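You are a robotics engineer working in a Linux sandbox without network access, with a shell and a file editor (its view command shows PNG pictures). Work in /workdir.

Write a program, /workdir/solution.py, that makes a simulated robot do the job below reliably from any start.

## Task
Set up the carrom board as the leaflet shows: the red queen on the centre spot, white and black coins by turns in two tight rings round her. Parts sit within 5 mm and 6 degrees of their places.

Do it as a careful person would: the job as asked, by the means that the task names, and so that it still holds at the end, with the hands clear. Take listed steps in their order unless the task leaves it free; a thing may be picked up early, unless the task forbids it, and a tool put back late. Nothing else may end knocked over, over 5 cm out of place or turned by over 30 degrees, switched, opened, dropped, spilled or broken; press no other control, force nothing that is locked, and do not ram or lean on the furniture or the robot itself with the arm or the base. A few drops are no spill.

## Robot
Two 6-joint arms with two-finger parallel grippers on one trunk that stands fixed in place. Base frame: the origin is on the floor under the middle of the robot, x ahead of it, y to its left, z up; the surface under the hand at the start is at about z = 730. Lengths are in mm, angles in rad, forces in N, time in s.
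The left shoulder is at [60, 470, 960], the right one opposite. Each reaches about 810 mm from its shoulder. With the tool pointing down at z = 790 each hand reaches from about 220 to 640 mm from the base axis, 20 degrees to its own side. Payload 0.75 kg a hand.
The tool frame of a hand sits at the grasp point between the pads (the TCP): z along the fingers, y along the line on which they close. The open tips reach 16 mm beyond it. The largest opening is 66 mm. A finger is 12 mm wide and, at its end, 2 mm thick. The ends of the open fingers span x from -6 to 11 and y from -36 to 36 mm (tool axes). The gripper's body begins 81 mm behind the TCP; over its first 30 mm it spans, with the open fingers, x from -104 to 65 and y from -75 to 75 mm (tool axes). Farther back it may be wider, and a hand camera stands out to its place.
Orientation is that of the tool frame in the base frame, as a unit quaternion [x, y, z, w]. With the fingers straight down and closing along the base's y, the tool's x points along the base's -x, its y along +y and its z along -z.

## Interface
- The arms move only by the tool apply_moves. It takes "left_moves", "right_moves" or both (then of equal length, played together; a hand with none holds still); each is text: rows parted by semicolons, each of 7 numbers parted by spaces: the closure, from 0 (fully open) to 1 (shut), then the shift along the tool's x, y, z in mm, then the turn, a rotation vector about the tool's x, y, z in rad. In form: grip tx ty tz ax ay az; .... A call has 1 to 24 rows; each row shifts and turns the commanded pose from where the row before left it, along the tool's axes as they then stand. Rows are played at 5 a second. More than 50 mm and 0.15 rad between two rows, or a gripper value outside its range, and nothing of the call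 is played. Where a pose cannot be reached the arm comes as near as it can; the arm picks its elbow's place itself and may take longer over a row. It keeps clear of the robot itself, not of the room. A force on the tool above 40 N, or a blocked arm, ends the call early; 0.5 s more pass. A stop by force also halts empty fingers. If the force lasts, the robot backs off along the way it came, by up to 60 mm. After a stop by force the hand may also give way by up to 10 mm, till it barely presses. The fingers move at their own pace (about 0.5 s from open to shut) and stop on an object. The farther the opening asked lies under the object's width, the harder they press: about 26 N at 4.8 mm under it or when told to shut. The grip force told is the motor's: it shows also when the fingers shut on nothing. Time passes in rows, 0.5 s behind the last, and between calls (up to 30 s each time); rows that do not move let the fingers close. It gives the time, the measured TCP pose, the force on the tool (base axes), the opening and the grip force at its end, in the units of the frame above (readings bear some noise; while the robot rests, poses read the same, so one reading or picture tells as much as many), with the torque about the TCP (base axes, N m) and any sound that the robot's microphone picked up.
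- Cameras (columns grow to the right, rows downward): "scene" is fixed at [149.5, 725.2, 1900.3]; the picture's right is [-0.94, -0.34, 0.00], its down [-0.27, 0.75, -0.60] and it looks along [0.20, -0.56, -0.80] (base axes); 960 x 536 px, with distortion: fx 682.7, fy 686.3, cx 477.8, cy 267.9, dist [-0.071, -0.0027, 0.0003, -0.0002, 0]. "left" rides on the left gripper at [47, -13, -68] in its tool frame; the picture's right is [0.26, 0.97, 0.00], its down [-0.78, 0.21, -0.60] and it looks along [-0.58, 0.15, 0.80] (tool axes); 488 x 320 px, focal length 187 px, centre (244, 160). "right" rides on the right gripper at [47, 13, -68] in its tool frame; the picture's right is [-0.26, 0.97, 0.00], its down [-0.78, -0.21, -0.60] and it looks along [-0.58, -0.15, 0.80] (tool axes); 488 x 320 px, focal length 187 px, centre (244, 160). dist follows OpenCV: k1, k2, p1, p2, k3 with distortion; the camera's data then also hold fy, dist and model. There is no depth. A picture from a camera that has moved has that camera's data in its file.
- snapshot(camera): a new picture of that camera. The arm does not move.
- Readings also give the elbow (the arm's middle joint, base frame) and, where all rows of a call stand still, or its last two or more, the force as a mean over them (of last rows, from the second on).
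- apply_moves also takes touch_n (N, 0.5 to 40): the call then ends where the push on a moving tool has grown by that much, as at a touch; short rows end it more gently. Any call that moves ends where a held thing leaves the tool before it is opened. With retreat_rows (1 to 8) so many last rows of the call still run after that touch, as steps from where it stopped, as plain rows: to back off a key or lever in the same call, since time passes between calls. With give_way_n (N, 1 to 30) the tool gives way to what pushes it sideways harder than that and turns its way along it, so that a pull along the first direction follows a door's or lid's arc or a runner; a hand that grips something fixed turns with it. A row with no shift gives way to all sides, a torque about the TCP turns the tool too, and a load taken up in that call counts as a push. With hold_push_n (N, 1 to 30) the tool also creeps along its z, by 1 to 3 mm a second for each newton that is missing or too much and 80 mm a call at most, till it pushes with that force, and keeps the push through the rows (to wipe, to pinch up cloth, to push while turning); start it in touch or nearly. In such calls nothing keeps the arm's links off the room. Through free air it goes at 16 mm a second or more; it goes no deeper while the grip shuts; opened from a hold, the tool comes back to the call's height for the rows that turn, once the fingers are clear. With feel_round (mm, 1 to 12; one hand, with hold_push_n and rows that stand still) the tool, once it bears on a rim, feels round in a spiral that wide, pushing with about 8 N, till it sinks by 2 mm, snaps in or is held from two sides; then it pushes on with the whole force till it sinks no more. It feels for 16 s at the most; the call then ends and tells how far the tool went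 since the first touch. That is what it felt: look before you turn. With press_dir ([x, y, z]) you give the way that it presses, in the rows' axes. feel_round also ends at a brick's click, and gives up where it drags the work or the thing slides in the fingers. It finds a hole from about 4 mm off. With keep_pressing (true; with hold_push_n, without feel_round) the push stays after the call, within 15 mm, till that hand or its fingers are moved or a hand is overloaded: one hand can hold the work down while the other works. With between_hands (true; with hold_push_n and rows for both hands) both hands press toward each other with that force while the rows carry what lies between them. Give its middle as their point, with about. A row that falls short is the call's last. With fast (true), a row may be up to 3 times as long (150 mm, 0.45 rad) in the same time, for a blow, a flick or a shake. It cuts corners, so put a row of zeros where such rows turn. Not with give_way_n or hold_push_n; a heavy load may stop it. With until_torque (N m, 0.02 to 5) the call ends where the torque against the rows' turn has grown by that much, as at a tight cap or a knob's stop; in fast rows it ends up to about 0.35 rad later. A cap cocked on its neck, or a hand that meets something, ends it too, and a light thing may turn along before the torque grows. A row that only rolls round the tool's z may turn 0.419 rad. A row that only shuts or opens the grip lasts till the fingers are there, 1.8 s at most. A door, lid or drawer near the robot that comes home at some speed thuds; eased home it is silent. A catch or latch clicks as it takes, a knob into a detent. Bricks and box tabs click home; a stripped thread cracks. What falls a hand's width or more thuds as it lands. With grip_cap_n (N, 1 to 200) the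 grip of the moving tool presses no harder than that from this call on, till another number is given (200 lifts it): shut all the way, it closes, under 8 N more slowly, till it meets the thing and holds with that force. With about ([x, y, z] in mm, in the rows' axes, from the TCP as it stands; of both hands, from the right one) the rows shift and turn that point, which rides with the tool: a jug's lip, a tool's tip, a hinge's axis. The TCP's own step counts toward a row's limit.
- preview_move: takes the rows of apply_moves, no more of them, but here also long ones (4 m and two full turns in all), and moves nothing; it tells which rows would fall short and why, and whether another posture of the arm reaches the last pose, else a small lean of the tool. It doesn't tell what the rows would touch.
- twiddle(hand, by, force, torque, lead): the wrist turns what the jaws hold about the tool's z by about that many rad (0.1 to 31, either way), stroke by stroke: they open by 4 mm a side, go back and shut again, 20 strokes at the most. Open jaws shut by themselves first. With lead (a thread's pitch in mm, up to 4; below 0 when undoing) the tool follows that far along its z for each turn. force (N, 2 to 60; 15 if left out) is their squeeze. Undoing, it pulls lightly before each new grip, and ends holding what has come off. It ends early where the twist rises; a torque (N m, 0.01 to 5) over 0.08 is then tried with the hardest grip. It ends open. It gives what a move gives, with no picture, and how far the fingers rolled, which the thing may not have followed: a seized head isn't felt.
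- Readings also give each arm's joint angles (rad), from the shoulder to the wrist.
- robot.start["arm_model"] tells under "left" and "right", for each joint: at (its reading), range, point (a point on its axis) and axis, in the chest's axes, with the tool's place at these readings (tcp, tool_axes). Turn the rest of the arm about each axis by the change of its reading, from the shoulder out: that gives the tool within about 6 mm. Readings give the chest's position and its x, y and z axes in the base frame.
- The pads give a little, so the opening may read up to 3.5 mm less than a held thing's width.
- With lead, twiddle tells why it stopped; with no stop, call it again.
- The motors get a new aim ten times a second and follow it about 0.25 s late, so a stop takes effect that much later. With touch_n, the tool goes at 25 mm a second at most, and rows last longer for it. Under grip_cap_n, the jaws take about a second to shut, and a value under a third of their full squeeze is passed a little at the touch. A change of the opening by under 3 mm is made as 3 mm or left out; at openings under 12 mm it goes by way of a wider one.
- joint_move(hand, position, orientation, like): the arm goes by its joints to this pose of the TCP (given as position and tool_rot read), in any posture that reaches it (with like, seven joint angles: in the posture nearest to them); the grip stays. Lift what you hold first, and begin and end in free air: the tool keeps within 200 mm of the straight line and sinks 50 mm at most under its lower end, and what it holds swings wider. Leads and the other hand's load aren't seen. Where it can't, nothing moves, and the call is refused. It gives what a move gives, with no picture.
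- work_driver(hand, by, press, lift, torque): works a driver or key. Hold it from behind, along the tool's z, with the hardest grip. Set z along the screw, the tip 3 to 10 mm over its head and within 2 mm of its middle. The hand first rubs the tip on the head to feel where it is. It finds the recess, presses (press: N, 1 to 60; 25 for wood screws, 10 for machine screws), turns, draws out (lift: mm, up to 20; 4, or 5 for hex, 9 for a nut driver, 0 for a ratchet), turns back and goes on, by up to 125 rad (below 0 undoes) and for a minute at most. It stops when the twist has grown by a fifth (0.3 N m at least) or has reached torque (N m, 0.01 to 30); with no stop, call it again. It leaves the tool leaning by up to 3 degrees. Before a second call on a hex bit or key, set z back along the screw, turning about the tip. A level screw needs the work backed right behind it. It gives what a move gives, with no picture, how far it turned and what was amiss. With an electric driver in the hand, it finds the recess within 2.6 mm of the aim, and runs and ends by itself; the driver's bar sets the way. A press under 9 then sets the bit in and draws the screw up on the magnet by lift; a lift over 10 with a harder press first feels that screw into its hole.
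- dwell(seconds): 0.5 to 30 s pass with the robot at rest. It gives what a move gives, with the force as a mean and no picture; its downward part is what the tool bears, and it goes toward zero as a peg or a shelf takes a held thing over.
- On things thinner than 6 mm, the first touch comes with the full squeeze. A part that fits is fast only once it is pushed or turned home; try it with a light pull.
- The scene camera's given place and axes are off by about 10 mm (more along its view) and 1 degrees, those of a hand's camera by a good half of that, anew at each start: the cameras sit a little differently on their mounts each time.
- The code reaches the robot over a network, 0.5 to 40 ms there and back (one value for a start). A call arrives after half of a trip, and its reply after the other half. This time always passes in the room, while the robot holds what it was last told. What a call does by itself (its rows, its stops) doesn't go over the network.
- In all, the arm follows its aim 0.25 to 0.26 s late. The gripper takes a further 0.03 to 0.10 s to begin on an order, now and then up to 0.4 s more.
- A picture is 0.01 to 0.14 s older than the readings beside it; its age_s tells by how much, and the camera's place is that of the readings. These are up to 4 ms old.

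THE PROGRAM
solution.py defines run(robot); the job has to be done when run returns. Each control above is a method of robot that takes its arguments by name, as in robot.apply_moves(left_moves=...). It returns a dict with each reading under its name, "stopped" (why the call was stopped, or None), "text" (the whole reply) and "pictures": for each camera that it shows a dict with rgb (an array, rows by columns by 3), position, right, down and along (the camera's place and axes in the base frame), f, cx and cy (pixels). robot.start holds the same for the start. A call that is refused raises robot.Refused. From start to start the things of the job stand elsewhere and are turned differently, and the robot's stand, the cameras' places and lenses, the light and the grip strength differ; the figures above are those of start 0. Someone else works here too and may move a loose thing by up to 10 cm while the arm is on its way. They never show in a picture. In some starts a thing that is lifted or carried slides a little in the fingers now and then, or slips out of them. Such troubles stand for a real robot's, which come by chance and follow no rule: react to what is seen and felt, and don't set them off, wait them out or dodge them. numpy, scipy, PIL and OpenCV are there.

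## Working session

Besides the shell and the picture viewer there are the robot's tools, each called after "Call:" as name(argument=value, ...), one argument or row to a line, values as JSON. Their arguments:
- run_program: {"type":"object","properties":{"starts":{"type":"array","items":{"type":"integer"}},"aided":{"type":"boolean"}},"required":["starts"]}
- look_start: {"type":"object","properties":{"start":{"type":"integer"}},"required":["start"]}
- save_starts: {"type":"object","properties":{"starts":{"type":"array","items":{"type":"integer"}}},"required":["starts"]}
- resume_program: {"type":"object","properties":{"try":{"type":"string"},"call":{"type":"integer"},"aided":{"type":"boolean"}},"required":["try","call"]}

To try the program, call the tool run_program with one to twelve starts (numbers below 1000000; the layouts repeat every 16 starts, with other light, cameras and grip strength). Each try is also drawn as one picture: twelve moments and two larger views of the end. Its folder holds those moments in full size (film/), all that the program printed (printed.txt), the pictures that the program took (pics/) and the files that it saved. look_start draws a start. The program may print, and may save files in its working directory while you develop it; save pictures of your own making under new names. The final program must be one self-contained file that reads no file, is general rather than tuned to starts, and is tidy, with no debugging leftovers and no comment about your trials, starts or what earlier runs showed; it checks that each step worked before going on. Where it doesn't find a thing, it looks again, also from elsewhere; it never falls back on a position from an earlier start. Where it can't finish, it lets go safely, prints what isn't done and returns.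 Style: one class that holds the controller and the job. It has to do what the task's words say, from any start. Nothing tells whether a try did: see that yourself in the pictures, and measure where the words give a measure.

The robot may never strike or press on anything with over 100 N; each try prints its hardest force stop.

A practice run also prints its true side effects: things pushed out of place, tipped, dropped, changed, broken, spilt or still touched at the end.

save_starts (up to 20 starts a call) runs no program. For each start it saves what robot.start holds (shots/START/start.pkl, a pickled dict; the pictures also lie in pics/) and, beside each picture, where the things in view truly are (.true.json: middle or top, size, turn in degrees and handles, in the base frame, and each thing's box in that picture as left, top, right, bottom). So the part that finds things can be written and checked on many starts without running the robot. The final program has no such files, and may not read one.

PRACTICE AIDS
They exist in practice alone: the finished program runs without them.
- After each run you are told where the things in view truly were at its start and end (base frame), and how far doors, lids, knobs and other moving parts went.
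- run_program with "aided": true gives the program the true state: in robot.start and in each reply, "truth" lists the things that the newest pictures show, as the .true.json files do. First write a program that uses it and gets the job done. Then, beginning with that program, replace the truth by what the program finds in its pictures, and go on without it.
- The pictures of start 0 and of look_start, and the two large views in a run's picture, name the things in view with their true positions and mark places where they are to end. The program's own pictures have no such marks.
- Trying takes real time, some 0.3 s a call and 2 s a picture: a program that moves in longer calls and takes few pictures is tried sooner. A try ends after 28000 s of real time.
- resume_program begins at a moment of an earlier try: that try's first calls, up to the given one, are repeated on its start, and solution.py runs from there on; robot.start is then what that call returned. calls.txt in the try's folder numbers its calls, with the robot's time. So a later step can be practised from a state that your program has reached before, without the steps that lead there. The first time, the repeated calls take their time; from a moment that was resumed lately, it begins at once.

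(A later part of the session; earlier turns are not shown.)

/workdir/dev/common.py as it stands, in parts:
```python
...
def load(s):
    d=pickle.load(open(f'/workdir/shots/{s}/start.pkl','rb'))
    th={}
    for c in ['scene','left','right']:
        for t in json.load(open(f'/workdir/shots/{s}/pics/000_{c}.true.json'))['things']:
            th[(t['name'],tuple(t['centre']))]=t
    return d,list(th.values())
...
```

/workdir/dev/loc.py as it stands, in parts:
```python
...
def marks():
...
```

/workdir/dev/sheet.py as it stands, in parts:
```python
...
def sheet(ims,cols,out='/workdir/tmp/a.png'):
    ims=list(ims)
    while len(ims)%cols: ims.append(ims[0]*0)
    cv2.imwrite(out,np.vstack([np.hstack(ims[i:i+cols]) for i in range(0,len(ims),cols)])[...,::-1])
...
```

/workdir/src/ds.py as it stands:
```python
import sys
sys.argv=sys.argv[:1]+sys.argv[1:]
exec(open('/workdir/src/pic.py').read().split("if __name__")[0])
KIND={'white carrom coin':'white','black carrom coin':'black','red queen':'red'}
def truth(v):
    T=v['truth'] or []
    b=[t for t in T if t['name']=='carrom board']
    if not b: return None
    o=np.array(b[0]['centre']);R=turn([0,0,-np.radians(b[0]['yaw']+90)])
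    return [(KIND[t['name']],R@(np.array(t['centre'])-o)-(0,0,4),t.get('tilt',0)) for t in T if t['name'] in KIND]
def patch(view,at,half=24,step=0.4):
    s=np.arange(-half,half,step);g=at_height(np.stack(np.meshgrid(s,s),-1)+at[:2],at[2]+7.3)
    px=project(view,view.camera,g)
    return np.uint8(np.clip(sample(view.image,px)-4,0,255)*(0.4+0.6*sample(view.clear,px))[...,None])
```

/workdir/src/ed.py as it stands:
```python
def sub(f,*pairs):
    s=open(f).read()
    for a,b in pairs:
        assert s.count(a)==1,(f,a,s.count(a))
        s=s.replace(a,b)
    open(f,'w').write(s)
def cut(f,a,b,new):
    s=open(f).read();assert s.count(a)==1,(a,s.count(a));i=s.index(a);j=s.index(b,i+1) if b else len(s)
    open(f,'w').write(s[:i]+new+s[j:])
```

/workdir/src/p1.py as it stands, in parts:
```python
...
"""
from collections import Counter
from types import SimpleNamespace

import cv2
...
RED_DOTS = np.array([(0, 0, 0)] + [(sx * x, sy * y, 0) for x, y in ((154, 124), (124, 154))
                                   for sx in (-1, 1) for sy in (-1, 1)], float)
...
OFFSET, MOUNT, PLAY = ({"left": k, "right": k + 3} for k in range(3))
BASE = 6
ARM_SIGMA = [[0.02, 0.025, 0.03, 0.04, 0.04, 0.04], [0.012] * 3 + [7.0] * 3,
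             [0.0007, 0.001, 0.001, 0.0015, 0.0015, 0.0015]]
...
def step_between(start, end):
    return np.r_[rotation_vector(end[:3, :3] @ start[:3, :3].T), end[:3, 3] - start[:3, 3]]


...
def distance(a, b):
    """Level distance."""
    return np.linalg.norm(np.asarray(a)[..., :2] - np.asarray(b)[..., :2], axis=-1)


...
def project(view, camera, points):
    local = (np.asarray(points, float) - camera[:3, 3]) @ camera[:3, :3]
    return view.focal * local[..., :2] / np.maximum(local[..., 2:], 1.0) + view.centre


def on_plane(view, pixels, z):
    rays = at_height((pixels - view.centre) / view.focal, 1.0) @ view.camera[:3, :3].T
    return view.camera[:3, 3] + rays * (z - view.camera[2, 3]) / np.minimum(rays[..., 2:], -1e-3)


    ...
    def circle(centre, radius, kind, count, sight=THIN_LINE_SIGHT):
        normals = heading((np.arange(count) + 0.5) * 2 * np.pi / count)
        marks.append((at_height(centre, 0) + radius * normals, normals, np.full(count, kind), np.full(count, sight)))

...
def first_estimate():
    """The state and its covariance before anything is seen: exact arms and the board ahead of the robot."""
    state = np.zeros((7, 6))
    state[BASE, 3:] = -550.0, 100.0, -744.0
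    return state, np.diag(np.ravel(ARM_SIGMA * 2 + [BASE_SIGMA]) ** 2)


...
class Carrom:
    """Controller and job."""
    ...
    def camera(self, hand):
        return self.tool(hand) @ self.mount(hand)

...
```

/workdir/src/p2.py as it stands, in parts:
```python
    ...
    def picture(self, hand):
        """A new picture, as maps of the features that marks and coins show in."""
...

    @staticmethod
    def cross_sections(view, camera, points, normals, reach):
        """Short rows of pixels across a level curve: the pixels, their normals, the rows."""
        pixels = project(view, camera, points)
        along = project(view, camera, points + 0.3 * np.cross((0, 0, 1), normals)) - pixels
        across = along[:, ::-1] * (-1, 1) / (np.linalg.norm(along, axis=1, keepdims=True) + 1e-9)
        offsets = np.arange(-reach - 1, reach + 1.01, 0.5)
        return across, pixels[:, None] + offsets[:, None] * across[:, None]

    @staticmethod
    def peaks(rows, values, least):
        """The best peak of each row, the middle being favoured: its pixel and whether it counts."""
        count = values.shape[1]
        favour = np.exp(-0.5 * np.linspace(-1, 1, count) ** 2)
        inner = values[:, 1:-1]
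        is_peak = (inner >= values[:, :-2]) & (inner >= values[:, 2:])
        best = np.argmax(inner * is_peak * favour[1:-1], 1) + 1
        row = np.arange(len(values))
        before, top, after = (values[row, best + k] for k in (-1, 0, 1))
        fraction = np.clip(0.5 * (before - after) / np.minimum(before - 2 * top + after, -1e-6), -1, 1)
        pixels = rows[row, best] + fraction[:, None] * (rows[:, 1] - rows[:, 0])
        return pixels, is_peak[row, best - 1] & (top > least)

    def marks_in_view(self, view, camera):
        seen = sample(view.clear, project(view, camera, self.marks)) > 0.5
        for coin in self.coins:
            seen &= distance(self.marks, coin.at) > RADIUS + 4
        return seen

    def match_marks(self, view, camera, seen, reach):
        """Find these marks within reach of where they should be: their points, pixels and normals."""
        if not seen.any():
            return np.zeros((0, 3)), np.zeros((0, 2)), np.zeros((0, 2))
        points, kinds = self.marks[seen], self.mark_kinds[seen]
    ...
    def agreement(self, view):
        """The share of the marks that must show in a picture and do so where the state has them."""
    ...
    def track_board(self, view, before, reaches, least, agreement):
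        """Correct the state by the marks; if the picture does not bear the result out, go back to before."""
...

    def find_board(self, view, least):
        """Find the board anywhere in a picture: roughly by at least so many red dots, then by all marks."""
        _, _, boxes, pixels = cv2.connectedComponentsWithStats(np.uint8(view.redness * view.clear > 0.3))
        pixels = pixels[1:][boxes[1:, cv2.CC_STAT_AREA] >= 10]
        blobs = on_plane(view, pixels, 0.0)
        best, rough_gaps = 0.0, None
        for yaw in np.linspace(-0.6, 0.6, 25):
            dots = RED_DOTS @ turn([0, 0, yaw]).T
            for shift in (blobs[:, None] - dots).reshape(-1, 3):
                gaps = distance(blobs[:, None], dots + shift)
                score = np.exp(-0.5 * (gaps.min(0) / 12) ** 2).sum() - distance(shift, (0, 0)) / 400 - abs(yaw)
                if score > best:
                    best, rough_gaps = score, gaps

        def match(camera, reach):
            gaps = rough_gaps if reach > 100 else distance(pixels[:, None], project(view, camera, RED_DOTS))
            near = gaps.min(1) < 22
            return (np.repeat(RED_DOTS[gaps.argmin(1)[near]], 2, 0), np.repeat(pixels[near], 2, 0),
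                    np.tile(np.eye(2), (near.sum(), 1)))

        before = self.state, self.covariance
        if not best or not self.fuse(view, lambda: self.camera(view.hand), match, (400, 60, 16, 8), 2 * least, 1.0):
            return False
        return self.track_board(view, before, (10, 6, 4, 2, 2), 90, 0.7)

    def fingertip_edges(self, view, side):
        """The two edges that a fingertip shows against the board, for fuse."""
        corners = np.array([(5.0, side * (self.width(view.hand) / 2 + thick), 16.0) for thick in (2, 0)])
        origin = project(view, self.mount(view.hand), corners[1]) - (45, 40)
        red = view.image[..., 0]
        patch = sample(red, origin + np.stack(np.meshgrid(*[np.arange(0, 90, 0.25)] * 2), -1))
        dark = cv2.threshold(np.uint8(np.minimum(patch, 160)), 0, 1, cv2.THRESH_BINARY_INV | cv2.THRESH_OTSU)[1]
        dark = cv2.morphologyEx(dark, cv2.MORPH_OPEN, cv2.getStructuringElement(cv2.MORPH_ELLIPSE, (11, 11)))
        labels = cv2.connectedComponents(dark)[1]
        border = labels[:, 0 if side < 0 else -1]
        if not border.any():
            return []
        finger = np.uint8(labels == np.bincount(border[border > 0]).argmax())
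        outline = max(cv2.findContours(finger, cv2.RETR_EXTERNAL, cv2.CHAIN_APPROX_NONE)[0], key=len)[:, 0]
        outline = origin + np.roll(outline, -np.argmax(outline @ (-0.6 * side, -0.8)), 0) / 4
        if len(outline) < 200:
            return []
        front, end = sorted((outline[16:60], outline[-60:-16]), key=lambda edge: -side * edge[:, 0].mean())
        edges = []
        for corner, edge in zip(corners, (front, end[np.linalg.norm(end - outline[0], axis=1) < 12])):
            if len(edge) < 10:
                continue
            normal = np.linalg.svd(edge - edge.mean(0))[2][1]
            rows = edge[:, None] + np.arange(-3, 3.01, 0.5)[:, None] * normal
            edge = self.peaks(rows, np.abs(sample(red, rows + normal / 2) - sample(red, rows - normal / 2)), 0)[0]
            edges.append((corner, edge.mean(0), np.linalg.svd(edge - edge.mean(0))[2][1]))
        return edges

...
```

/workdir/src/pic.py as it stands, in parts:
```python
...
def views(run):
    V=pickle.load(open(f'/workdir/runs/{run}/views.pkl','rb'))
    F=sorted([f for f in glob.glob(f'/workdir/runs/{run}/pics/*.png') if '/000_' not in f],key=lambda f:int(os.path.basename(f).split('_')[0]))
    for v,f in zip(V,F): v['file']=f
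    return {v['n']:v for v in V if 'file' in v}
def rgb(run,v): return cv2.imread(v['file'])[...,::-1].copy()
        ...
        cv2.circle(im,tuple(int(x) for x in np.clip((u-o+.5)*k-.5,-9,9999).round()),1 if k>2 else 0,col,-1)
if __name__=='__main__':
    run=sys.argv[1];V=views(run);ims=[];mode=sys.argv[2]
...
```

View /workdir/tmp/a.png

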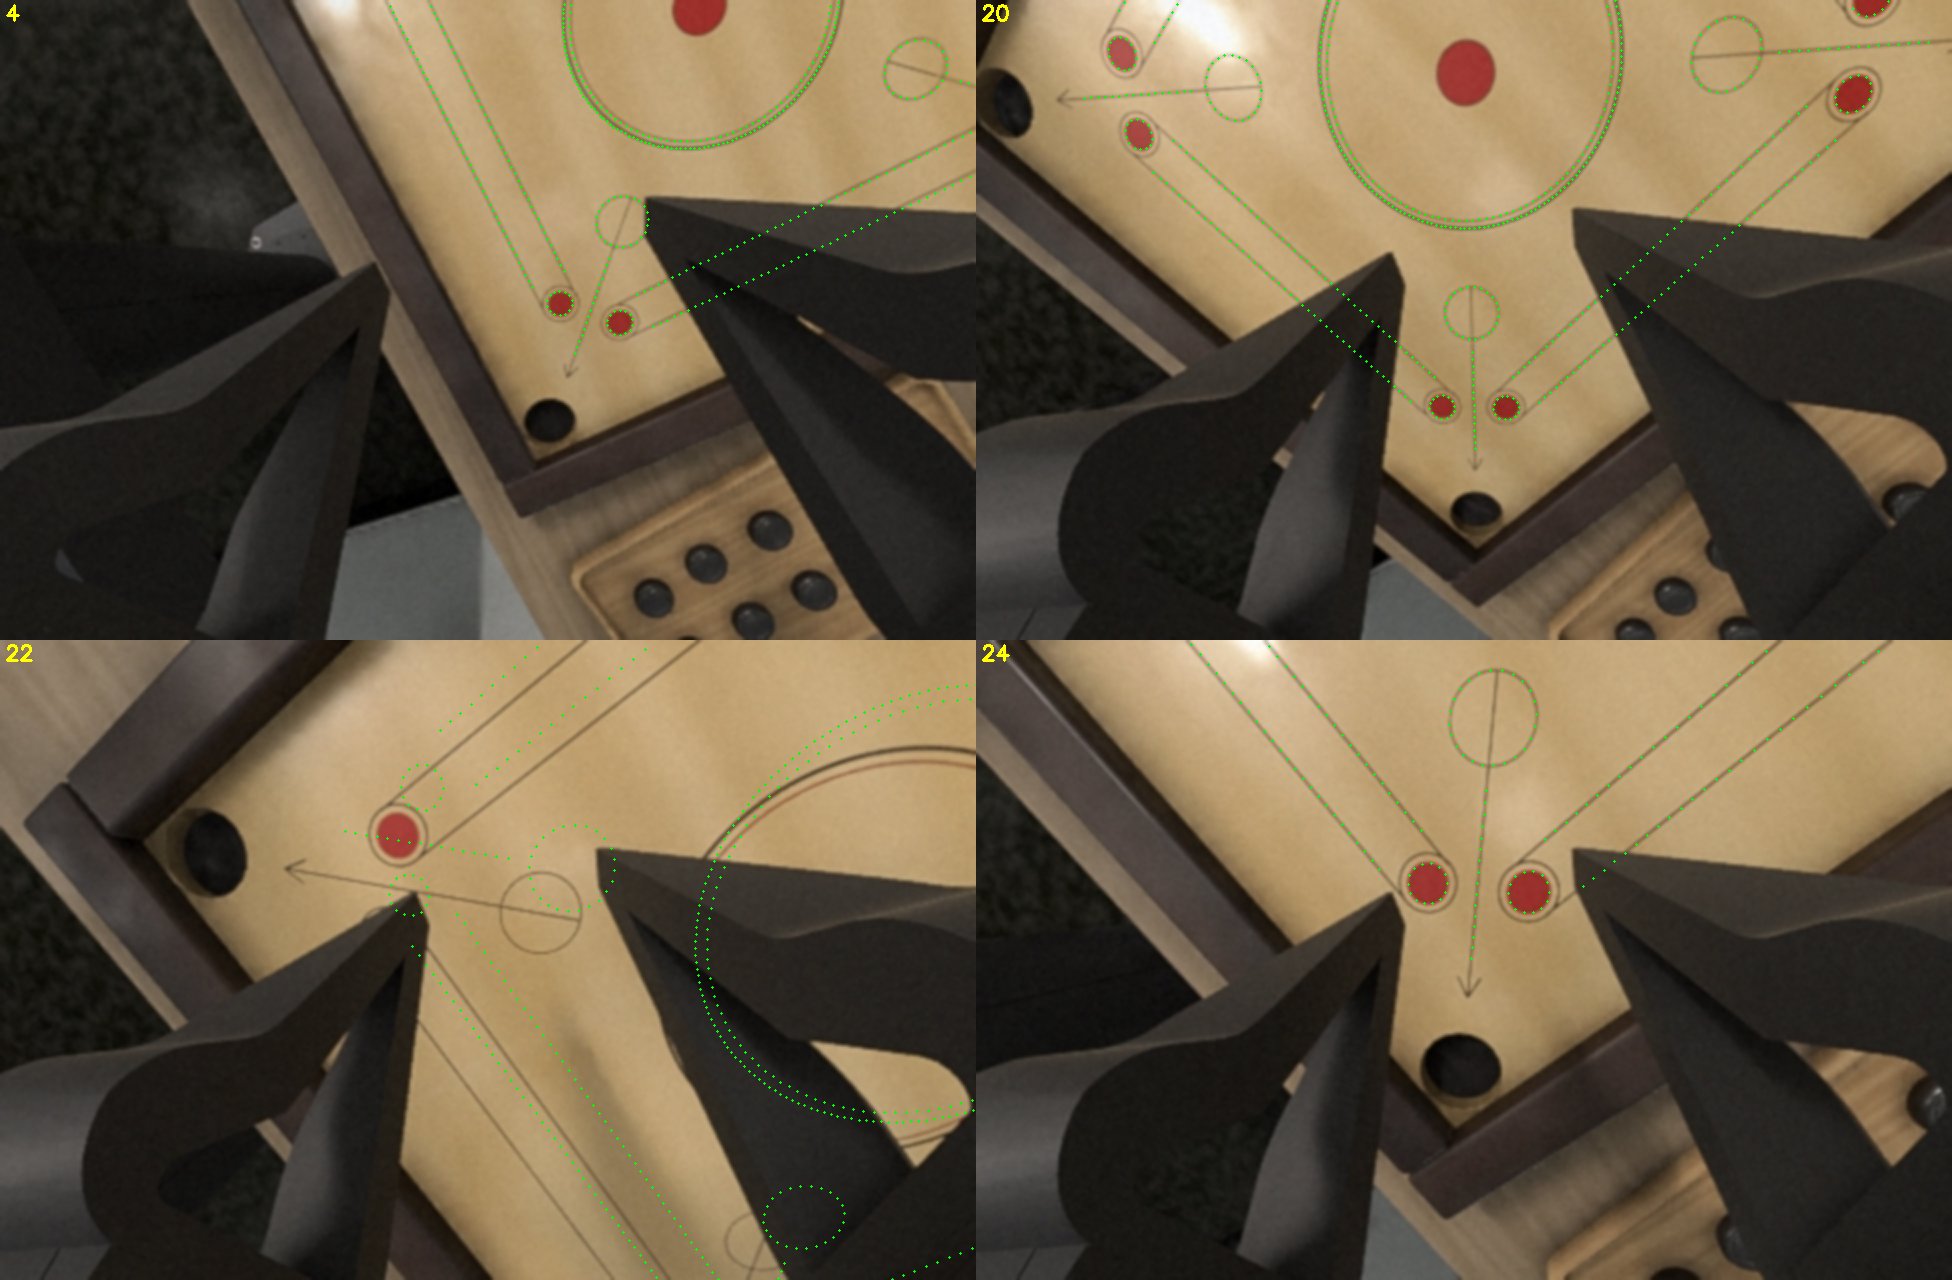

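```bash
cd /workdir/src; ls ../runs | tr '\n' ' '; cat > t27.py <<'E'
exec(open('ds.py').read())
import glob,os
# find_board from perturbed priors on the first views of each hand
runs=[os.path.basename(r) for r in sorted(glob.glob('/workdir/runs/0[12]*_start*')) if os.path.exists(r+'/views.pkl') and int(os.path.basename(r)[:3])>=int(sys.argv[1])]
rng=np.random.default_rng(0)
seen=set();ROWS=[]
for run in runs[::-1]:
    st=int(run.split('start')[1])
    if st in seen: continue
    V=views(run)
    if not V or 'q' not in list(V.values())[0] or 'state' not in list(V.values())[0]: continue
    seen.add(st)
    start=pickle.load(open(f'/workdir/shots/{st%16}/start.pkl','rb'))
    R=SimpleNamespace(start=start);c=Carrom(R);c.reading=dict(start)
    L=open(f'/workdir/runs/{run}/log.txt').read().split('\n')
    ns=[int(l.split()[0]) for l in L if 'find_board' in l][:3]
    late=[v for n,v in V.items() if n<120][-1]['state']
    for k,n in enumerate(ns):
        v=V[n];h=v['hand'];r=dict(c.reading);r[h+'_joint angles']=np.insert(v['q'],2,0);r[h+'_grip_width']=v['width'];c.reading=r
        R.snapshot=lambda camera:{'pictures':{camera:dict(rgb=rgb(run,v),f=v['f'],cx=244,cy=160)}}
        res=[]
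        for t in range(8):
            c.state,c.covariance=first_estimate();c.state=late.copy();c.state[[2,5]]=0
            c.state[OFFSET[h]]+=rng.normal(size=6)*ARM_SIGMA[0]
            if k==0:
                c.state[MOUNT[h]]=0;c.state[BASE]=first_estimate()[0][BASE]
            elif k==1: c.state[BASE,2:5]+=rng.normal(size=3)*[0.02,8,8]
            if k==2:
                i=np.arange(36,42);c.covariance[i,i]=np.array([1e-5,1e-5,0.01,4,4,0.7])**2
            if k:
                i=np.arange(6*MOUNT[h],6*MOUNT[h]+6);c.covariance[i,i]=np.array([0.01]*3+[1]*3)**2
            view=c.picture(h);ok=c.find_board(view,3 if k==0 else 2)
            res.append((ok,c.agreement(view),c.camera(h)))
        best=max(res,key=lambda x:x[1])
        e=[np.linalg.norm(step_between(best[2],x[2])*[200,200,200,1,1,1]) for x in res]
        ROWS+=[(k,x[0],x[1],d) for x,d in zip(res,e)]
        if len(sys.argv)>2: print(run,n,' '.join('%.2f/%.1f'%(x[1],d) if x[0] else '-' for x,d in zip(res,e)),flush=True)
A=np.array(ROWS,float)
for k in range(3):
    a=A[A[:,0]==k];ok=a[:,1]>0
    print(k,'n',len(a),'accepted',ok.sum(),'bad(>2)',(ok&(a[:,3]>2)).sum(),'agreement of bad',np.sort(a[ok&(a[:,3]>2),2]).round(2),'min good',np.sort(a[ok&(a[:,3]<=2),2])[:5].round(2))
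E
time python3 t27.py 14 v
```

```text
002_start1 003_start1 004_start1 005_start1 005_start6 006_start1 006_start9 007_start1 008_start1 009_start1 010_start1 010_start2 010_start3 010_start6 011_start1 012_start3 012_start9 013_start3 013_start9 014_start3 014_start9 015_start9 016_start2 016_start6 016_start8 016_start9 017_start16 017_start19 018_start0 018_start1 018_start3 018_start4 018_start6 018_start8 019_start10 019_start4 019_start5 019_start7 020_start10 020_start11 020_start12 020_start13 020_start5 020_start7 021_start14 021_start15 021_start2 021_start22 021_start24 021_start9 021_start9 4 1.00/0.0 0.85/15.1 1.00/5.5 0.81/10.9 1.00/1.7 0.90/2.1 0.73/12.7 -
021_start9 20 - - - 1.00/0.0 1.00/0.8 1.00/0.6 1.00/0.5 1.00/0.8
021_start9 43 1.00/0.0 1.00/0.1 1.00/0.4 1.00/0.4 - 1.00/0.1 1.00/0.3 1.00/0.1
021_start24 4 - 0.99/0.0 0.99/0.4 - 0.99/0.1 0.99/0.2 0.99/0.4 -
021_start24 20 1.00/0.0 1.00/0.2 - - 1.00/0.3 1.00/0.7 1.00/0.3 1.00/0.3
021_start24 25 1.00/0.0 1.00/6.8 1.00/8.2 1.00/8.8 1.00/11.5 1.00/6.8 1.00/8.6 1.00/8.7
021_start22 4 1.00/0.0 1.00/0.0 1.00/1.5 1.00/0.2 - 1.00/0.4 1.00/0.2 1.00/0.4
021_start22 20 1.00/0.0 1.00/0.1 1.00/0.2 - - 1.00/0.0 1.00/0.2 1.00/0.1
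021_start22 43 0.93/0.0 0.93/2.1 - - 0.93/2.8 0.93/1.6 0.93/3.6 0.93/0.3
021_start2 4 0.99/0.0 0.99/0.1 0.99/0.0 0.99/0.1 0.99/0.1 - 0.99/0.0 0.99/0.0
021_start2 20 1.00/0.0 1.00/0.1 1.00/0.1 1.00/0.1 1.00/0.2 1.00/0.1 1.00/0.1 -
021_start2 43 1.00/0.0 1.00/0.8 1.00/1.5 1.00/0.2 1.00/1.8 1.00/1.1 1.00/1.3 1.00/0.7
021_start15 4 - 0.95/0.0 0.94/0.3 - 0.95/0.0 0.93/0.4 0.95/0.0 -
021_start15 20 0.96/0.0 0.94/0.2 - 0.94/0.2 - 0.95/0.0 0.94/0.3 0.94/0.3
021_start15 43 1.00/0.0 1.00/1.3 - 1.00/0.6 1.00/0.1 - 1.00/0.2 1.00/0.4
021_start14 4 0.98/0.0 - 0.98/0.0 0.98/0.1 0.98/0.0 0.98/0.2 0.98/0.1 0.98/0.1
021_start14 20 1.00/0.0 1.00/0.4 1.00/0.1 1.00/0.2 1.00/0.0 1.00/0.1 - 1.00/0.3
021_start14 43 1.00/0.0 1.00/2.1 1.00/1.7 1.00/0.7 1.00/1.9 1.00/2.6 1.00/3.6 1.00/2.4
020_start7 4 1.00/0.0 1.00/0.1 1.00/0.1 1.00/0.2 1.00/0.2 - 1.00/0.4 -
020_start7 20 1.00/0.0 1.00/0.2 1.00/0.2 1.00/0.1 1.00/0.5 1.00/0.1 1.00/0.0 1.00/0.1
020_start7 43 1.00/0.0 1.00/0.2 1.00/0.4 1.00/0.4 1.00/1.0 1.00/0.2 1.00/0.1 1.00/1.1
020_start5 4 1.00/0.0 1.00/0.0 1.00/0.3 1.00/0.2 1.00/0.0 1.00/0.1 1.00/0.4 -
020_start5 20 0.87/2.7 0.96/1.7 0.98/1.0 0.95/1.6 0.87/3.0 - - 1.00/0.0
020_start5 43 1.00/0.0 1.00/1.2 1.00/1.2 1.00/1.2 1.00/0.1 - 1.00/0.9 1.00/0.7
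020_start13 4 1.00/0.0 1.00/0.3 1.00/0.1 1.00/0.1 - - 1.00/0.2 1.00/0.2
020_start13 20 1.00/0.0 1.00/0.1 - 1.00/0.1 1.00/0.1 1.00/0.1 - -
020_start13 43 1.00/0.0 1.00/1.8 - 1.00/2.2 - - - 1.00/1.7
020_start12 4 1.00/0.0 1.00/0.1 1.00/0.2 1.00/0.2 1.00/0.0 1.00/0.3 1.00/0.0 1.00/0.0
020_start12 20 1.00/0.0 1.00/0.1 - 1.00/0.0 1.00/0.0 1.00/0.2 - -
020_start12 43 0.94/4.9 0.93/2.0 0.94/6.1 - - - 0.94/0.0 -
020_start11 4 0.98/0.0 0.98/0.2 0.98/0.1 0.98/0.1 0.98/0.4 0.98/0.1 0.98/0.2 0.98/0.2
020_start11 20 - 1.00/0.0 1.00/0.1 - 1.00/0.1 1.00/0.1 1.00/0.1 -
020_start11 43 1.00/0.0 1.00/3.6 1.00/0.4 1.00/0.4 1.00/0.6 1.00/1.5 1.00/1.4 1.00/0.2
020_start10 4 1.00/0.0 1.00/0.0 1.00/0.0 - 1.00/0.4 1.00/0.1 - 1.00/0.2
020_start10 20 1.00/0.0 1.00/0.3 1.00/0.1 1.00/0.1 1.00/0.1 - - -
020_start10 43 1.00/0.0 1.00/1.3 1.00/0.4 1.00/1.5 1.00/2.4 1.00/0.8 - 1.00/0.6
019_start4 4 1.00/0.0 - 1.00/0.0 1.00/0.4 1.00/0.2 1.00/0.1 1.00/0.3 1.00/0.3
019_start4 20 1.00/0.0 - 1.00/0.1 1.00/0.4 1.00/0.2 1.00/0.1 1.00/0.1 -
019_start4 43 0.99/0.0 0.99/1.6 0.98/3.0 0.97/3.9 0.98/2.6 0.98/3.1 - -
018_start8 4 0.87/0.0 0.87/0.3 0.87/0.1 0.87/0.2 0.87/0.5 0.87/0.1 - 0.87/0.1
018_start8 20 - - 1.00/0.0 1.00/0.2 - 1.00/0.3 0.99/0.7 1.00/0.2
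018_start8 43 1.00/0.0 1.00/1.0 - 1.00/2.0 1.00/0.5 - - 1.00/0.5
018_start6 4 0.93/2.2 0.93/1.9 0.93/0.1 0.92/1.0 0.94/0.0 - 0.93/1.9 0.93/1.8
018_start6 20 0.94/0.4 - 0.95/0.2 0.95/0.2 0.95/0.0 - 0.94/0.2 0.93/0.4
018_start6 43 - 1.00/0.0 - - 1.00/1.7 1.00/1.0 1.00/2.4 -
018_start3 4 1.00/0.0 - 1.00/0.1 - 1.00/0.3 1.00/0.1 1.00/0.4 -
018_start3 20 1.00/0.0 - 1.00/0.1 1.00/0.1 1.00/0.1 1.00/0.0 1.00/0.1 1.00/0.0
018_start3 43 0.86/4.5 - 0.86/3.9 - 0.87/0.0 0.87/5.7 - 0.87/0.9
018_start1 4 1.00/0.0 1.00/0.1 1.00/0.3 - 1.00/0.3 1.00/0.3 1.00/0.5 -
018_start1 20 1.00/0.0 1.00/0.1 1.00/0.2 1.00/0.2 1.00/0.2 1.00/0.2 1.00/0.0 1.00/0.3
018_start1 43 0.96/2.3 0.96/1.8 0.97/1.5 0.95/3.6 0.97/1.4 0.96/2.0 1.00/0.0 0.97/1.9
018_start0 4 1.00/0.0 - - - 1.00/0.1 - 1.00/0.3 1.00/0.1
018_start0 20 1.00/0.0 1.00/0.1 1.00/0.0 1.00/0.0 1.00/0.1 1.00/0.0 1.00/0.0 -
018_start0 43 1.00/0.0 1.00/1.0 1.00/0.8 1.00/1.0 - 1.00/0.2 1.00/0.9 1.00/0.6
017_start19 4 1.00/0.0 1.00/0.5 1.00/0.2 1.00/0.2 1.00/0.3 1.00/0.1 1.00/0.2 1.00/0.1
017_start19 20 - 1.00/0.0 0.91/1.8 0.99/0.8 0.94/1.2 0.99/0.7 0.99/0.4 0.97/0.2
017_start19 43 - 0.99/0.0 0.85/4.9 - 0.85/5.0 - 0.85/6.9 0.85/5.2
017_start16 4 1.00/0.0 - 1.00/0.2 1.00/0.1 1.00/0.0 1.00/0.1 1.00/0.2 1.00/0.2
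017_start16 20 0.99/0.0 0.99/0.3 0.99/0.1 0.99/0.1 0.99/0.3 0.99/0.1 - 0.99/0.1
017_start16 43 1.00/0.0 0.97/3.7 0.99/1.1 0.98/2.0 0.97/2.6 - 0.96/4.6 -
0 n 160 accepted 130 bad(>2) 6 agreement of bad [0.73 0.81 0.85 0.9  0.93 1.  ] min good [0.87 0.87 0.87 0.87 0.87]
1 n 160 accepted 124 bad(>2) 2 agreement of bad [0.87 0.87] min good [0.91 0.93 0.94 0.94 0.94]
2 n 160 accepted 127 bad(>2) 37 agreement of bad [0.85 0.85 0.85 0.85 0.86 0.86 0.87 0.93 0.93 0.93 0.94 0.94 0.95 0.96 0.96 0.96 0.97 0.97 0.97 0.98 0.98 0.98 1.   1.   1.   1.   1.   1.   1.   1.   1.   1.   1.   1.   1.
 1.   1.  ] min good [0.87 0.87 0.93 0.93 0.93]
real	0m31.390s
user	0m31.328s
sys	0m0.376s
```

```bash
cd /workdir/src; cat > t28.py <<'E'
exec(open('ds.py').read())
import glob,os,time
runs=[os.path.basename(r) for r in sorted(glob.glob('/workdir/runs/0[12]*_start*')) if os.path.exists(r+'/views.pkl') and int(os.path.basename(r)[:3])>=14]
def cases(T=8):
  rng=np.random.default_rng(0);seen=set()
  for run in runs[::-1]:
    st=int(run.split('start')[1])
    if st in seen: continue
    V=views(run)
    if not V or 'q' not in list(V.values())[0] or 'state' not in list(V.values())[0]: continue
    seen.add(st)
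    start=pickle.load(open(f'/workdir/shots/{st%16}/start.pkl','rb'))
    R=SimpleNamespace(start=start);c=Carrom(R);c.reading=dict(start)
    L=open(f'/workdir/runs/{run}/log.txt').read().split('\n')
    ns=[int(l.split()[0]) for l in L if 'find_board' in l][:3]
    if st==24: ns=ns[:2]
    late=[v for n,v in V.items() if n<120][-1]['state']
    for k,n in enumerate(ns):
        v=V[n];h=v['hand'];r=dict(c.reading);r[h+'_joint angles']=np.insert(v['q'],2,0);r[h+'_grip_width']=v['width'];c.reading=r
        R.snapshot=lambda camera:{'pictures':{camera:dict(rgb=rgb(run,v),f=v['f'],cx=244,cy=160)}}
        for t in range(T):
            c.state,c.covariance=first_estimate();c.state=late.copy();c.state[[2,5]]=0
            c.state[OFFSET[h]]+=rng.normal(size=6)*ARM_SIGMA[0]
            if k==0:
                c.state[MOUNT[h]]=0;c.state[BASE]=first_estimate()[0][BASE]
            elif k==1: c.state[BASE,2:5]+=rng.normal(size=3)*[0.02,8,8]
            if k==2:
                i=np.arange(36,42);c.covariance[i,i]=np.array([1e-5,1e-5,0.01,4,4,0.7])**2
            if k:
                i=np.arange(6*MOUNT[h],6*MOUNT[h]+6);c.covariance[i,i]=np.array([0.01]*3+[1]*3)**2
            yield run,n,k,c,c.picture(h)
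if __name__=='__main__':
    C=Counter();ims=[]
    for run,n,k,c,view in cases():
        log=[];F=Carrom.fuse
        def fuse(*a,**kw):
            x=F(c,*a,**kw);log.append(x)
            if len(log)==1: fuse.cam=c.camera(view.hand)
            fuse.last=c.camera(view.hand)
            return x
        c.fuse=fuse
        ok=c.find_board(view,3 if k==0 else 2)
        C[k,ok,tuple(log)]+=1
        if not ok and len(ims)<16 and (sum(C.values())%3==0):
            im=np.uint8(np.clip(view.image-4,0,255))
            for p in project(view,fuse.cam,c.marks):
                if 0<p[0]<488 and 0<p[1]<320: cv2.circle(im,tuple(int(x) for x in p.round()),0,(0,0,255),-1)
            cv2.putText(im,f'{run} {n} {log}',(5,15),0,0.5,(255,255,0),1);ims.append(im)
    print(sorted(C.items()));sheet(ims,4)
E
time python3 t28.py
```

```text
[((0, False, (False,)), 10), ((0, False, (True, False)), 16), ((0, np.False_, (True, True)), 1), ((0, np.True_, (True, True)), 133), ((1, False, (True, False)), 24), ((1, np.True_, (True, True)), 136), ((2, False, (True, False)), 39), ((2, np.False_, (True, True)), 1), ((2, np.True_, (True, True)), 112)]
real	0m30.272s
user	0m30.252s
sys	0m0.364s
```

View /workdir/tmp/a.png

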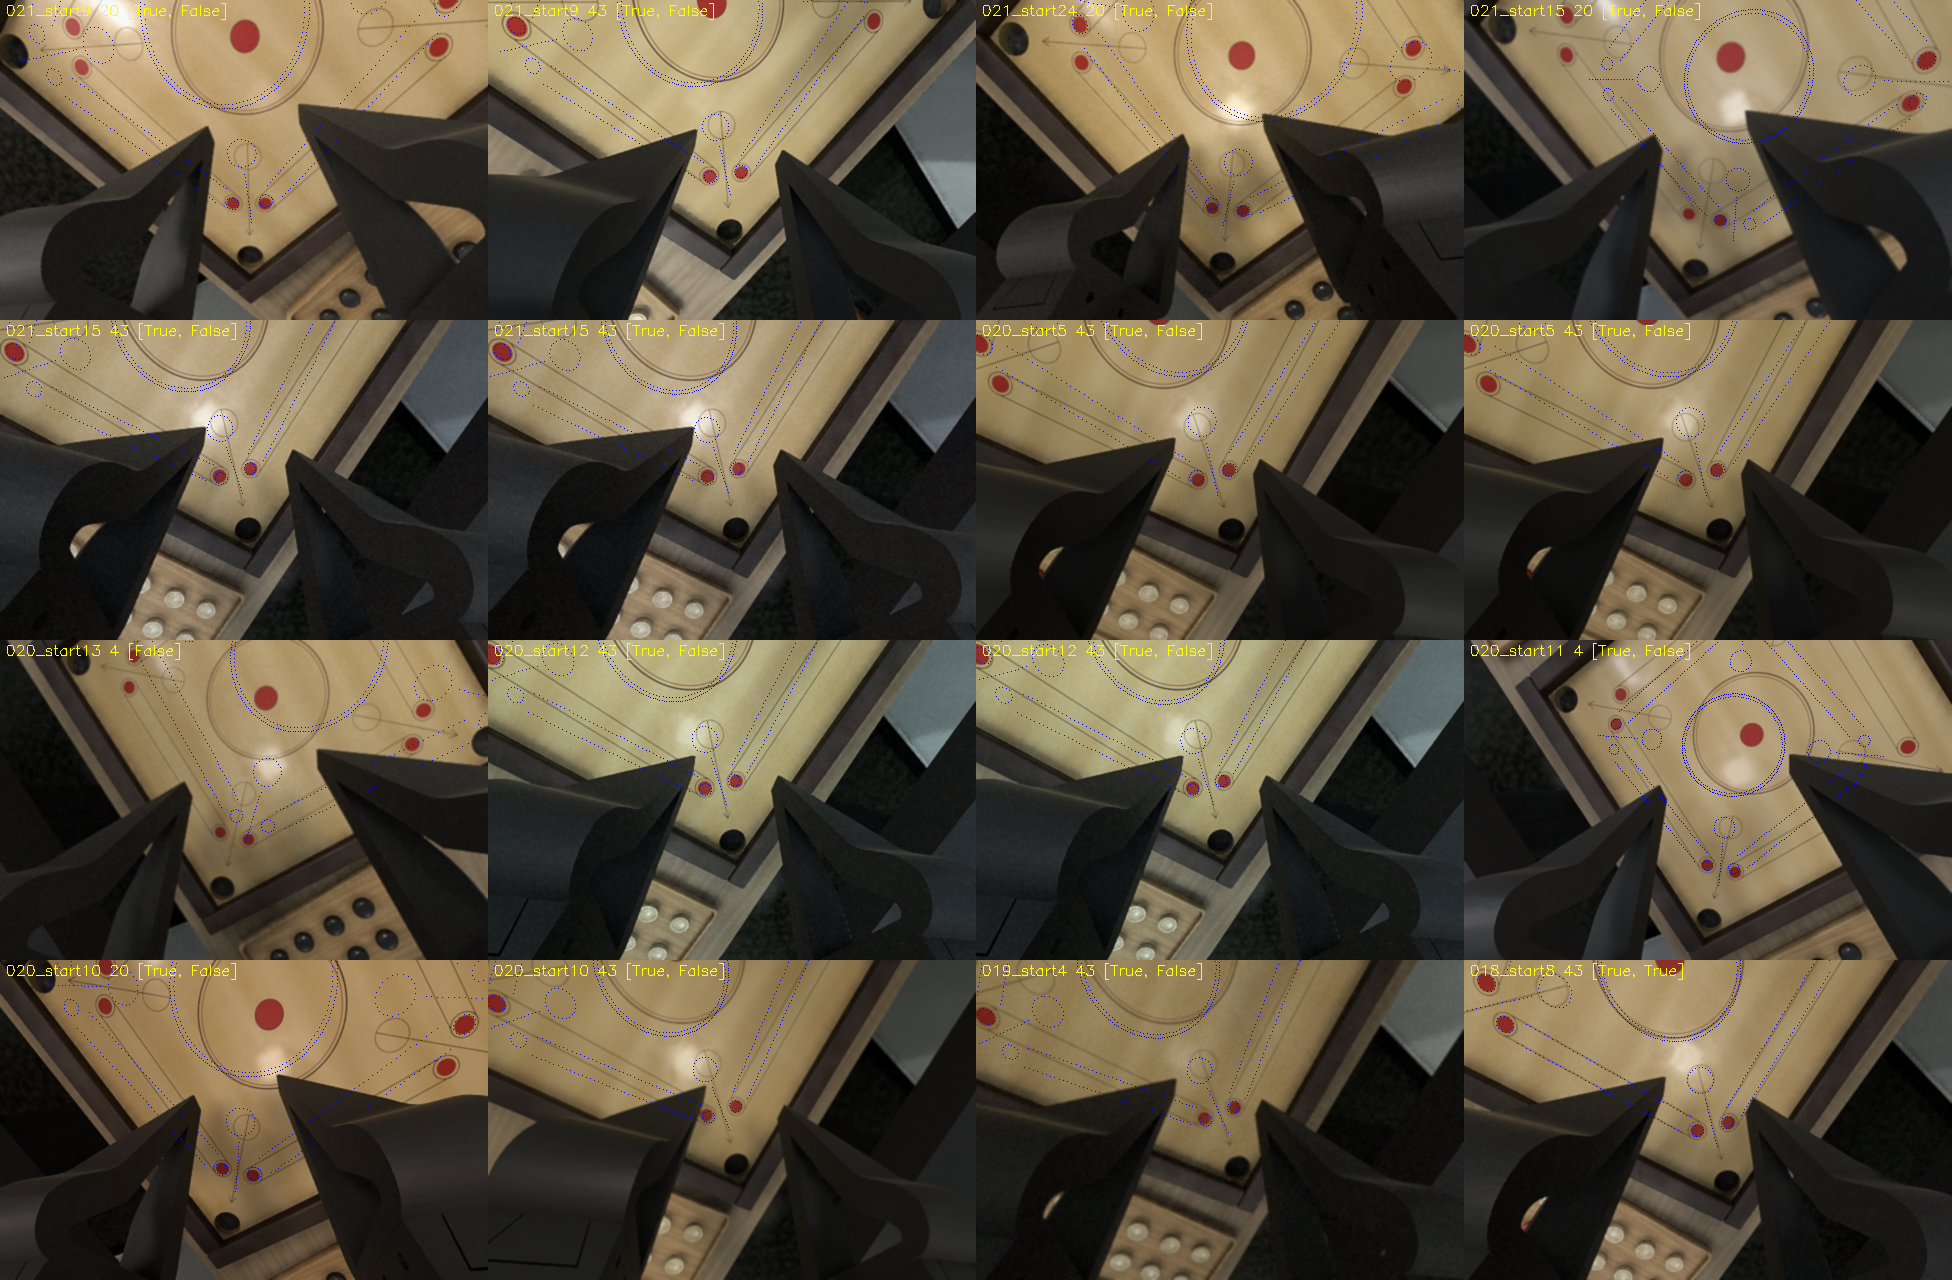

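```bash
cd /workdir/src; cat ed.py; cp p1.py old/p1_022.py; cp p2.py old/p2_022.py; cp p3.py old/p3_022.py; cp p4.py old/p4_022.py; cat > e6.py <<'E'
from ed import *
cut('p2.py','    def find_board(self, view, least):','    def fingertip_edges','''    @staticmethod
    def pairings(view, pixels):
        """Ways to pair red blobs with the board's dots, the likeliest first; -1 stands for no dot."""
        blobs, dots, scores = on_plane(view, pixels, 0.0) @ (1, 1j, 0), RED_DOTS @ (1, 1j, 0), Counter()
        for (blob, other_blob), (dot, other_dot) in product(combinations(blobs, 2), permutations(dots, 2)):
            ratio = (other_blob - blob) / (other_dot - dot)
            if abs(np.log(ratio)) < 0.6:
                centre = blob - ratio * dot
                gaps = np.abs(blobs[:, None] - centre - ratio * dots)
                pairing = tuple(np.where(gaps.min(1) < 22, gaps.argmin(1), -1))
                score = np.exp(-0.5 * (gaps.min(0) / 15) ** 2).sum() - abs(centre) / 400 - abs(np.log(ratio))
                scores[pairing] = max(scores[pairing], score)
        return [np.array(pairing) for pairing, _ in scores.most_common(8)]

    def find_board(self, view, least):
        """Find the board anywhere in a picture: roughly by at least so many red dots, then by all marks."""
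        _, _, boxes, pixels = cv2.connectedComponentsWithStats(np.uint8(view.redness * view.clear > 0.3))
        pixels = pixels[1:][boxes[1:, cv2.CC_STAT_AREA] >= 10]

        def match(camera, reach):
            gaps = distance(pixels[:, None], project(view, camera, RED_DOTS))
            dots = pairing if reach > 100 else np.where(gaps.min(1) < 22, gaps.argmin(1), -1)
            return (np.repeat(RED_DOTS[dots[dots >= 0]], 2, 0), np.repeat(pixels[dots >= 0], 2, 0),
                    np.tile(np.eye(2), ((dots >= 0).sum(), 1)))

        before = self.state, self.covariance
        for agreement, pairing in product((0.92, 0.8), self.pairings(view, pixels)):
            if (self.fuse(view, lambda: self.camera(view.hand), match, (400, 60, 16, 8), 2 * least, 1.0)
                    and self.track_board(view, before, (10, 6, 4, 2, 2), 90, agreement)):
                return True
        return False

''')
sub('p1.py',('from collections import Counter\n','from collections import Counter\nfrom itertools import combinations, permutations, product\n'))
E
python3 e6.py; time python3 t27.py 14 v
```

```text
def sub(f,*pairs):
    s=open(f).read()
    for a,b in pairs:
        assert s.count(a)==1,(f,a,s.count(a))
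        s=s.replace(a,b)
    open(f,'w').write(s)
def cut(f,a,b,new):
    s=open(f).read();assert s.count(a)==1,(a,s.count(a));i=s.index(a);j=s.index(b,i+1) if b else len(s)
    open(f,'w').write(s[:i]+new+s[j:])
021_start9 4 1.00/0.0 0.85/15.1 1.00/5.5 0.81/10.9 1.00/1.7 0.90/2.1 - -
021_start9 20 1.00/0.0 1.00/0.3 1.00/0.1 1.00/0.4 1.00/0.4 1.00/0.2 1.00/0.0 1.00/0.4
021_start9 43 1.00/0.0 1.00/0.1 1.00/0.4 1.00/0.4 1.00/0.2 1.00/0.1 1.00/0.3 1.00/0.1
021_start24 4 0.99/0.0 0.99/0.4 0.99/0.0 0.99/0.3 0.99/0.5 0.99/0.2 0.99/0.0 0.99/0.3
021_start24 20 1.00/0.0 1.00/0.2 1.00/0.1 1.00/0.7 1.00/0.3 1.00/0.7 1.00/0.3 1.00/0.3
021_start24 25 1.00/0.0 1.00/6.8 1.00/8.2 1.00/8.8 1.00/11.5 1.00/6.8 1.00/8.6 1.00/8.7
021_start22 4 1.00/0.0 1.00/0.0 1.00/1.5 1.00/0.2 1.00/0.8 1.00/0.4 1.00/0.2 1.00/0.4
021_start22 20 1.00/0.0 1.00/0.1 1.00/0.2 1.00/0.1 1.00/0.3 1.00/0.0 1.00/0.2 1.00/0.1
021_start22 43 0.93/0.0 0.93/2.1 0.93/6.8 0.93/0.9 0.93/2.8 0.93/1.6 0.93/3.6 0.93/0.3
021_start2 4 0.99/0.0 0.99/0.1 0.99/0.0 0.99/0.1 0.99/0.1 0.99/0.1 0.99/0.0 0.99/0.0
021_start2 20 1.00/0.0 1.00/0.1 1.00/0.1 1.00/0.1 1.00/0.2 1.00/0.1 1.00/0.1 1.00/0.3
021_start2 43 1.00/0.0 1.00/0.8 1.00/1.5 1.00/0.2 1.00/1.8 1.00/1.1 1.00/1.3 1.00/0.7
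021_start15 4 0.93/0.4 0.95/0.0 0.94/0.3 0.94/0.3 0.95/0.0 0.93/0.4 0.95/0.0 0.94/0.2
021_start15 20 0.96/0.0 0.94/0.2 0.94/0.2 0.94/0.2 0.94/0.6 0.95/0.0 0.94/0.3 0.94/0.3
021_start15 43 1.00/0.0 1.00/1.3 1.00/0.7 1.00/0.6 1.00/0.1 1.00/1.3 1.00/0.2 1.00/0.4
021_start14 4 0.98/0.0 0.98/0.2 0.98/0.0 0.98/0.1 0.98/0.0 0.98/0.2 0.98/0.1 0.98/0.1
021_start14 20 1.00/0.0 1.00/0.4 1.00/0.1 1.00/0.2 1.00/0.0 1.00/0.1 1.00/0.1 1.00/0.3
021_start14 43 1.00/0.0 1.00/2.1 1.00/1.7 1.00/0.7 1.00/1.9 1.00/2.6 1.00/3.6 1.00/2.4
020_start7 4 1.00/0.0 1.00/0.1 1.00/0.1 1.00/0.2 1.00/0.2 1.00/0.0 1.00/0.4 1.00/0.0
020_start7 20 1.00/0.0 1.00/0.2 1.00/0.2 1.00/0.1 1.00/0.5 1.00/0.1 1.00/0.0 1.00/0.1
020_start7 43 1.00/0.0 1.00/0.2 1.00/0.4 1.00/0.4 1.00/1.0 1.00/0.2 1.00/0.1 1.00/1.1
020_start5 4 1.00/0.0 1.00/0.0 1.00/0.3 1.00/0.2 1.00/0.0 1.00/0.1 1.00/0.4 1.00/0.3
020_start5 20 1.00/0.0 0.96/2.1 0.98/1.4 0.95/2.1 0.87/3.5 1.00/0.5 0.88/3.2 1.00/0.6
020_start5 43 1.00/0.0 1.00/1.2 1.00/1.2 1.00/1.2 1.00/0.1 1.00/1.2 1.00/0.9 1.00/0.7
020_start13 4 1.00/0.0 1.00/0.3 1.00/0.1 1.00/0.1 1.00/0.1 1.00/0.1 1.00/0.2 1.00/0.2
020_start13 20 1.00/0.0 1.00/0.1 1.00/0.2 1.00/0.1 1.00/0.1 1.00/0.1 1.00/0.3 1.00/0.2
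020_start13 43 1.00/0.0 1.00/1.8 1.00/0.5 1.00/2.2 1.00/1.7 1.00/3.6 1.00/1.9 1.00/1.7
020_start12 4 1.00/0.0 1.00/0.1 1.00/0.2 1.00/0.2 1.00/0.0 1.00/0.3 1.00/0.0 1.00/0.0
020_start12 20 1.00/0.0 1.00/0.1 1.00/0.1 1.00/0.0 1.00/0.0 1.00/0.2 1.00/0.2 1.00/0.1
020_start12 43 0.94/4.9 0.93/2.0 0.94/6.1 0.94/6.1 0.94/4.1 0.94/5.1 0.94/0.0 0.94/3.5
020_start11 4 0.98/0.0 0.98/0.2 0.98/0.1 0.98/0.1 0.98/0.4 0.98/0.1 0.98/0.2 0.98/0.2
020_start11 20 1.00/0.0 1.00/0.0 1.00/0.2 1.00/0.0 1.00/0.1 1.00/0.1 1.00/0.2 1.00/0.1
020_start11 43 1.00/0.0 1.00/3.6 1.00/0.4 1.00/0.4 1.00/0.6 1.00/1.5 1.00/1.4 1.00/0.2
020_start10 4 1.00/0.0 1.00/0.0 1.00/0.0 1.00/0.1 1.00/0.4 1.00/0.1 1.00/0.2 1.00/0.2
020_start10 20 1.00/0.0 1.00/0.3 1.00/0.1 1.00/0.1 1.00/0.1 1.00/0.1 1.00/0.0 1.00/0.1
020_start10 43 1.00/0.0 1.00/1.3 1.00/0.4 1.00/1.5 1.00/2.4 1.00/0.8 1.00/0.1 1.00/0.6
019_start4 4 1.00/0.0 1.00/0.0 1.00/0.0 1.00/0.4 1.00/0.2 1.00/0.1 1.00/0.3 1.00/0.3
019_start4 20 1.00/0.0 1.00/0.1 1.00/0.1 1.00/0.4 1.00/0.2 1.00/0.1 1.00/0.1 1.00/0.2
019_start4 43 0.99/0.0 0.99/1.6 0.98/3.0 0.97/3.9 0.98/2.6 0.98/3.1 0.99/1.4 0.97/4.4
018_start8 4 0.87/0.0 0.87/0.3 0.87/0.1 0.87/0.2 0.87/0.5 0.87/0.1 0.87/0.3 0.87/0.1
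018_start8 20 1.00/0.0 1.00/0.1 1.00/0.5 1.00/0.3 1.00/0.0 1.00/0.1 0.99/0.3 1.00/0.3
018_start8 43 1.00/0.0 1.00/1.0 1.00/0.7 1.00/2.0 1.00/0.5 1.00/0.4 1.00/0.7 1.00/0.5
018_start6 4 0.93/2.2 0.93/1.9 0.93/0.1 0.92/1.0 0.94/0.0 0.88/3.9 0.93/1.9 0.93/1.8
018_start6 20 0.94/0.4 0.94/0.6 0.95/0.2 0.95/0.2 0.95/0.0 0.94/0.2 0.94/0.2 0.93/0.4
018_start6 43 1.00/0.0 1.00/0.1 1.00/2.5 1.00/0.2 1.00/1.6 1.00/0.9 1.00/2.5 1.00/2.3
018_start3 4 1.00/0.0 1.00/0.1 1.00/0.1 1.00/0.0 1.00/0.3 1.00/0.1 1.00/0.4 1.00/0.1
018_start3 20 1.00/0.0 1.00/0.0 1.00/0.1 1.00/0.1 1.00/0.1 1.00/0.0 1.00/0.1 1.00/0.0
018_start3 43 0.86/2.1 0.86/0.9 0.86/2.6 0.87/6.0 0.87/6.5 0.87/1.0 0.87/0.0 0.87/5.6
018_start1 4 1.00/0.0 1.00/0.1 1.00/0.3 1.00/0.4 1.00/0.3 1.00/0.3 1.00/0.5 1.00/0.3
018_start1 20 1.00/0.0 1.00/0.1 1.00/0.2 1.00/0.2 1.00/0.2 1.00/0.2 1.00/0.0 1.00/0.3
018_start1 43 0.96/1.6 0.96/1.2 0.97/0.6 0.95/3.3 0.97/0.4 0.96/1.1 0.98/0.0 0.97/1.4
018_start0 4 1.00/0.0 1.00/0.1 1.00/0.1 1.00/0.1 1.00/0.1 1.00/0.1 1.00/0.3 1.00/0.1
018_start0 20 1.00/0.0 1.00/0.1 1.00/0.0 1.00/0.0 1.00/0.1 1.00/0.0 1.00/0.0 1.00/0.1
018_start0 43 1.00/0.0 1.00/1.0 1.00/0.8 1.00/1.0 1.00/0.3 1.00/0.2 1.00/0.9 1.00/0.6
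017_start19 4 1.00/0.0 1.00/0.5 1.00/0.2 1.00/0.2 1.00/0.3 1.00/0.1 1.00/0.2 1.00/0.1
017_start19 20 1.00/0.0 1.00/0.2 0.95/1.2 0.99/0.6 0.94/1.3 0.99/0.6 0.99/0.3 0.97/0.2
017_start19 43 0.85/5.8 0.99/0.0 0.85/4.9 0.85/4.7 0.85/5.0 0.85/5.2 0.85/6.9 0.85/5.2
017_start16 4 1.00/0.0 1.00/0.2 1.00/0.2 1.00/0.1 1.00/0.0 1.00/0.1 1.00/0.2 1.00/0.2
017_start16 20 0.99/0.0 0.99/0.3 0.99/0.1 0.99/0.1 0.99/0.3 0.99/0.1 0.99/0.1 0.99/0.1
017_start16 43 1.00/0.0 0.97/3.7 0.99/1.1 0.98/2.0 0.97/2.6 0.97/3.3 0.96/4.6 0.96/3.9
0 n 160 accepted 158 bad(>2) 6 agreement of bad [0.81 0.85 0.88 0.9  0.93 1.  ] min good [0.87 0.87 0.87 0.87 0.87]
1 n 160 accepted 160 bad(>2) 4 agreement of bad [0.87 0.88 0.95 0.96] min good [0.93 0.94 0.94 0.94 0.94]
2 n 160 accepted 160 bad(>2) 51 agreement of bad [0.85 0.85 0.85 0.85 0.85 0.85 0.85 0.86 0.86 0.87 0.87 0.87 0.93 0.93 0.93 0.93 0.94 0.94 0.94 0.94 0.94 0.94 0.95 0.96 0.96 0.97 0.97 0.97 0.97 0.97 0.98 0.98 0.98 1.   1.
 1.   1.   1.   1.   1.   1.   1.   1.   1.   1.   1.   1.   1.   1.   1.   1.  ] min good [0.86 0.87 0.87 0.93 0.93]
real	0m31.876s
user	0m31.821s
sys	0m0.402s
```

```bash
cd /workdir/src; cat > t29.py <<'E'
exec(open('t28.py').read().split("if __name__")[0])
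ims=[];done=set()
for run,n,k,c,view in cases():
    if (run,n) not in (('017_start19',43),('020_start5',20),('018_start3',43),('018_start8',4),('020_start12',43),('021_start9',4)) or (run,n) in done: continue
    ok=c.find_board(view,2);a=c.agreement(view)
    if ok and a<0.945:
        done.add((run,n))
        im=cv2.resize(np.uint8(np.clip(view.image-4,0,255)),None,fx=2,fy=2,interpolation=cv2.INTER_CUBIC)[:440]
        cam=c.camera(view.hand)
        due=c.marks_in_view(view,cam)&(np.linalg.norm(c.marks-cam[:3,3],axis=1)<c.mark_sights)
        pts,px,ac=c.match_marks(view,cam,due,2);good=pts[np.abs(((project(view,cam,pts)-px)*ac).sum(1))<0.9]
        for m,d in zip(c.marks,due):
            p=project(view,cam,m)*2+0.5
            col=(0,255,0) if d and (np.abs(good-m).sum(1)<1e-6).any() else (255,0,255) if d else (0,0,255)
            if 0<p[0]<976 and 0<p[1]<640: cv2.circle(im,tuple(int(x) for x in p.round()),1,col,-1)
        cv2.putText(im,f'{run} {n} {a:.2f}',(5,430),0,0.7,(255,255,0),2);ims.append(im)
sheet(ims,2)
E
python3 t29.py
```

```text
(no output)
```

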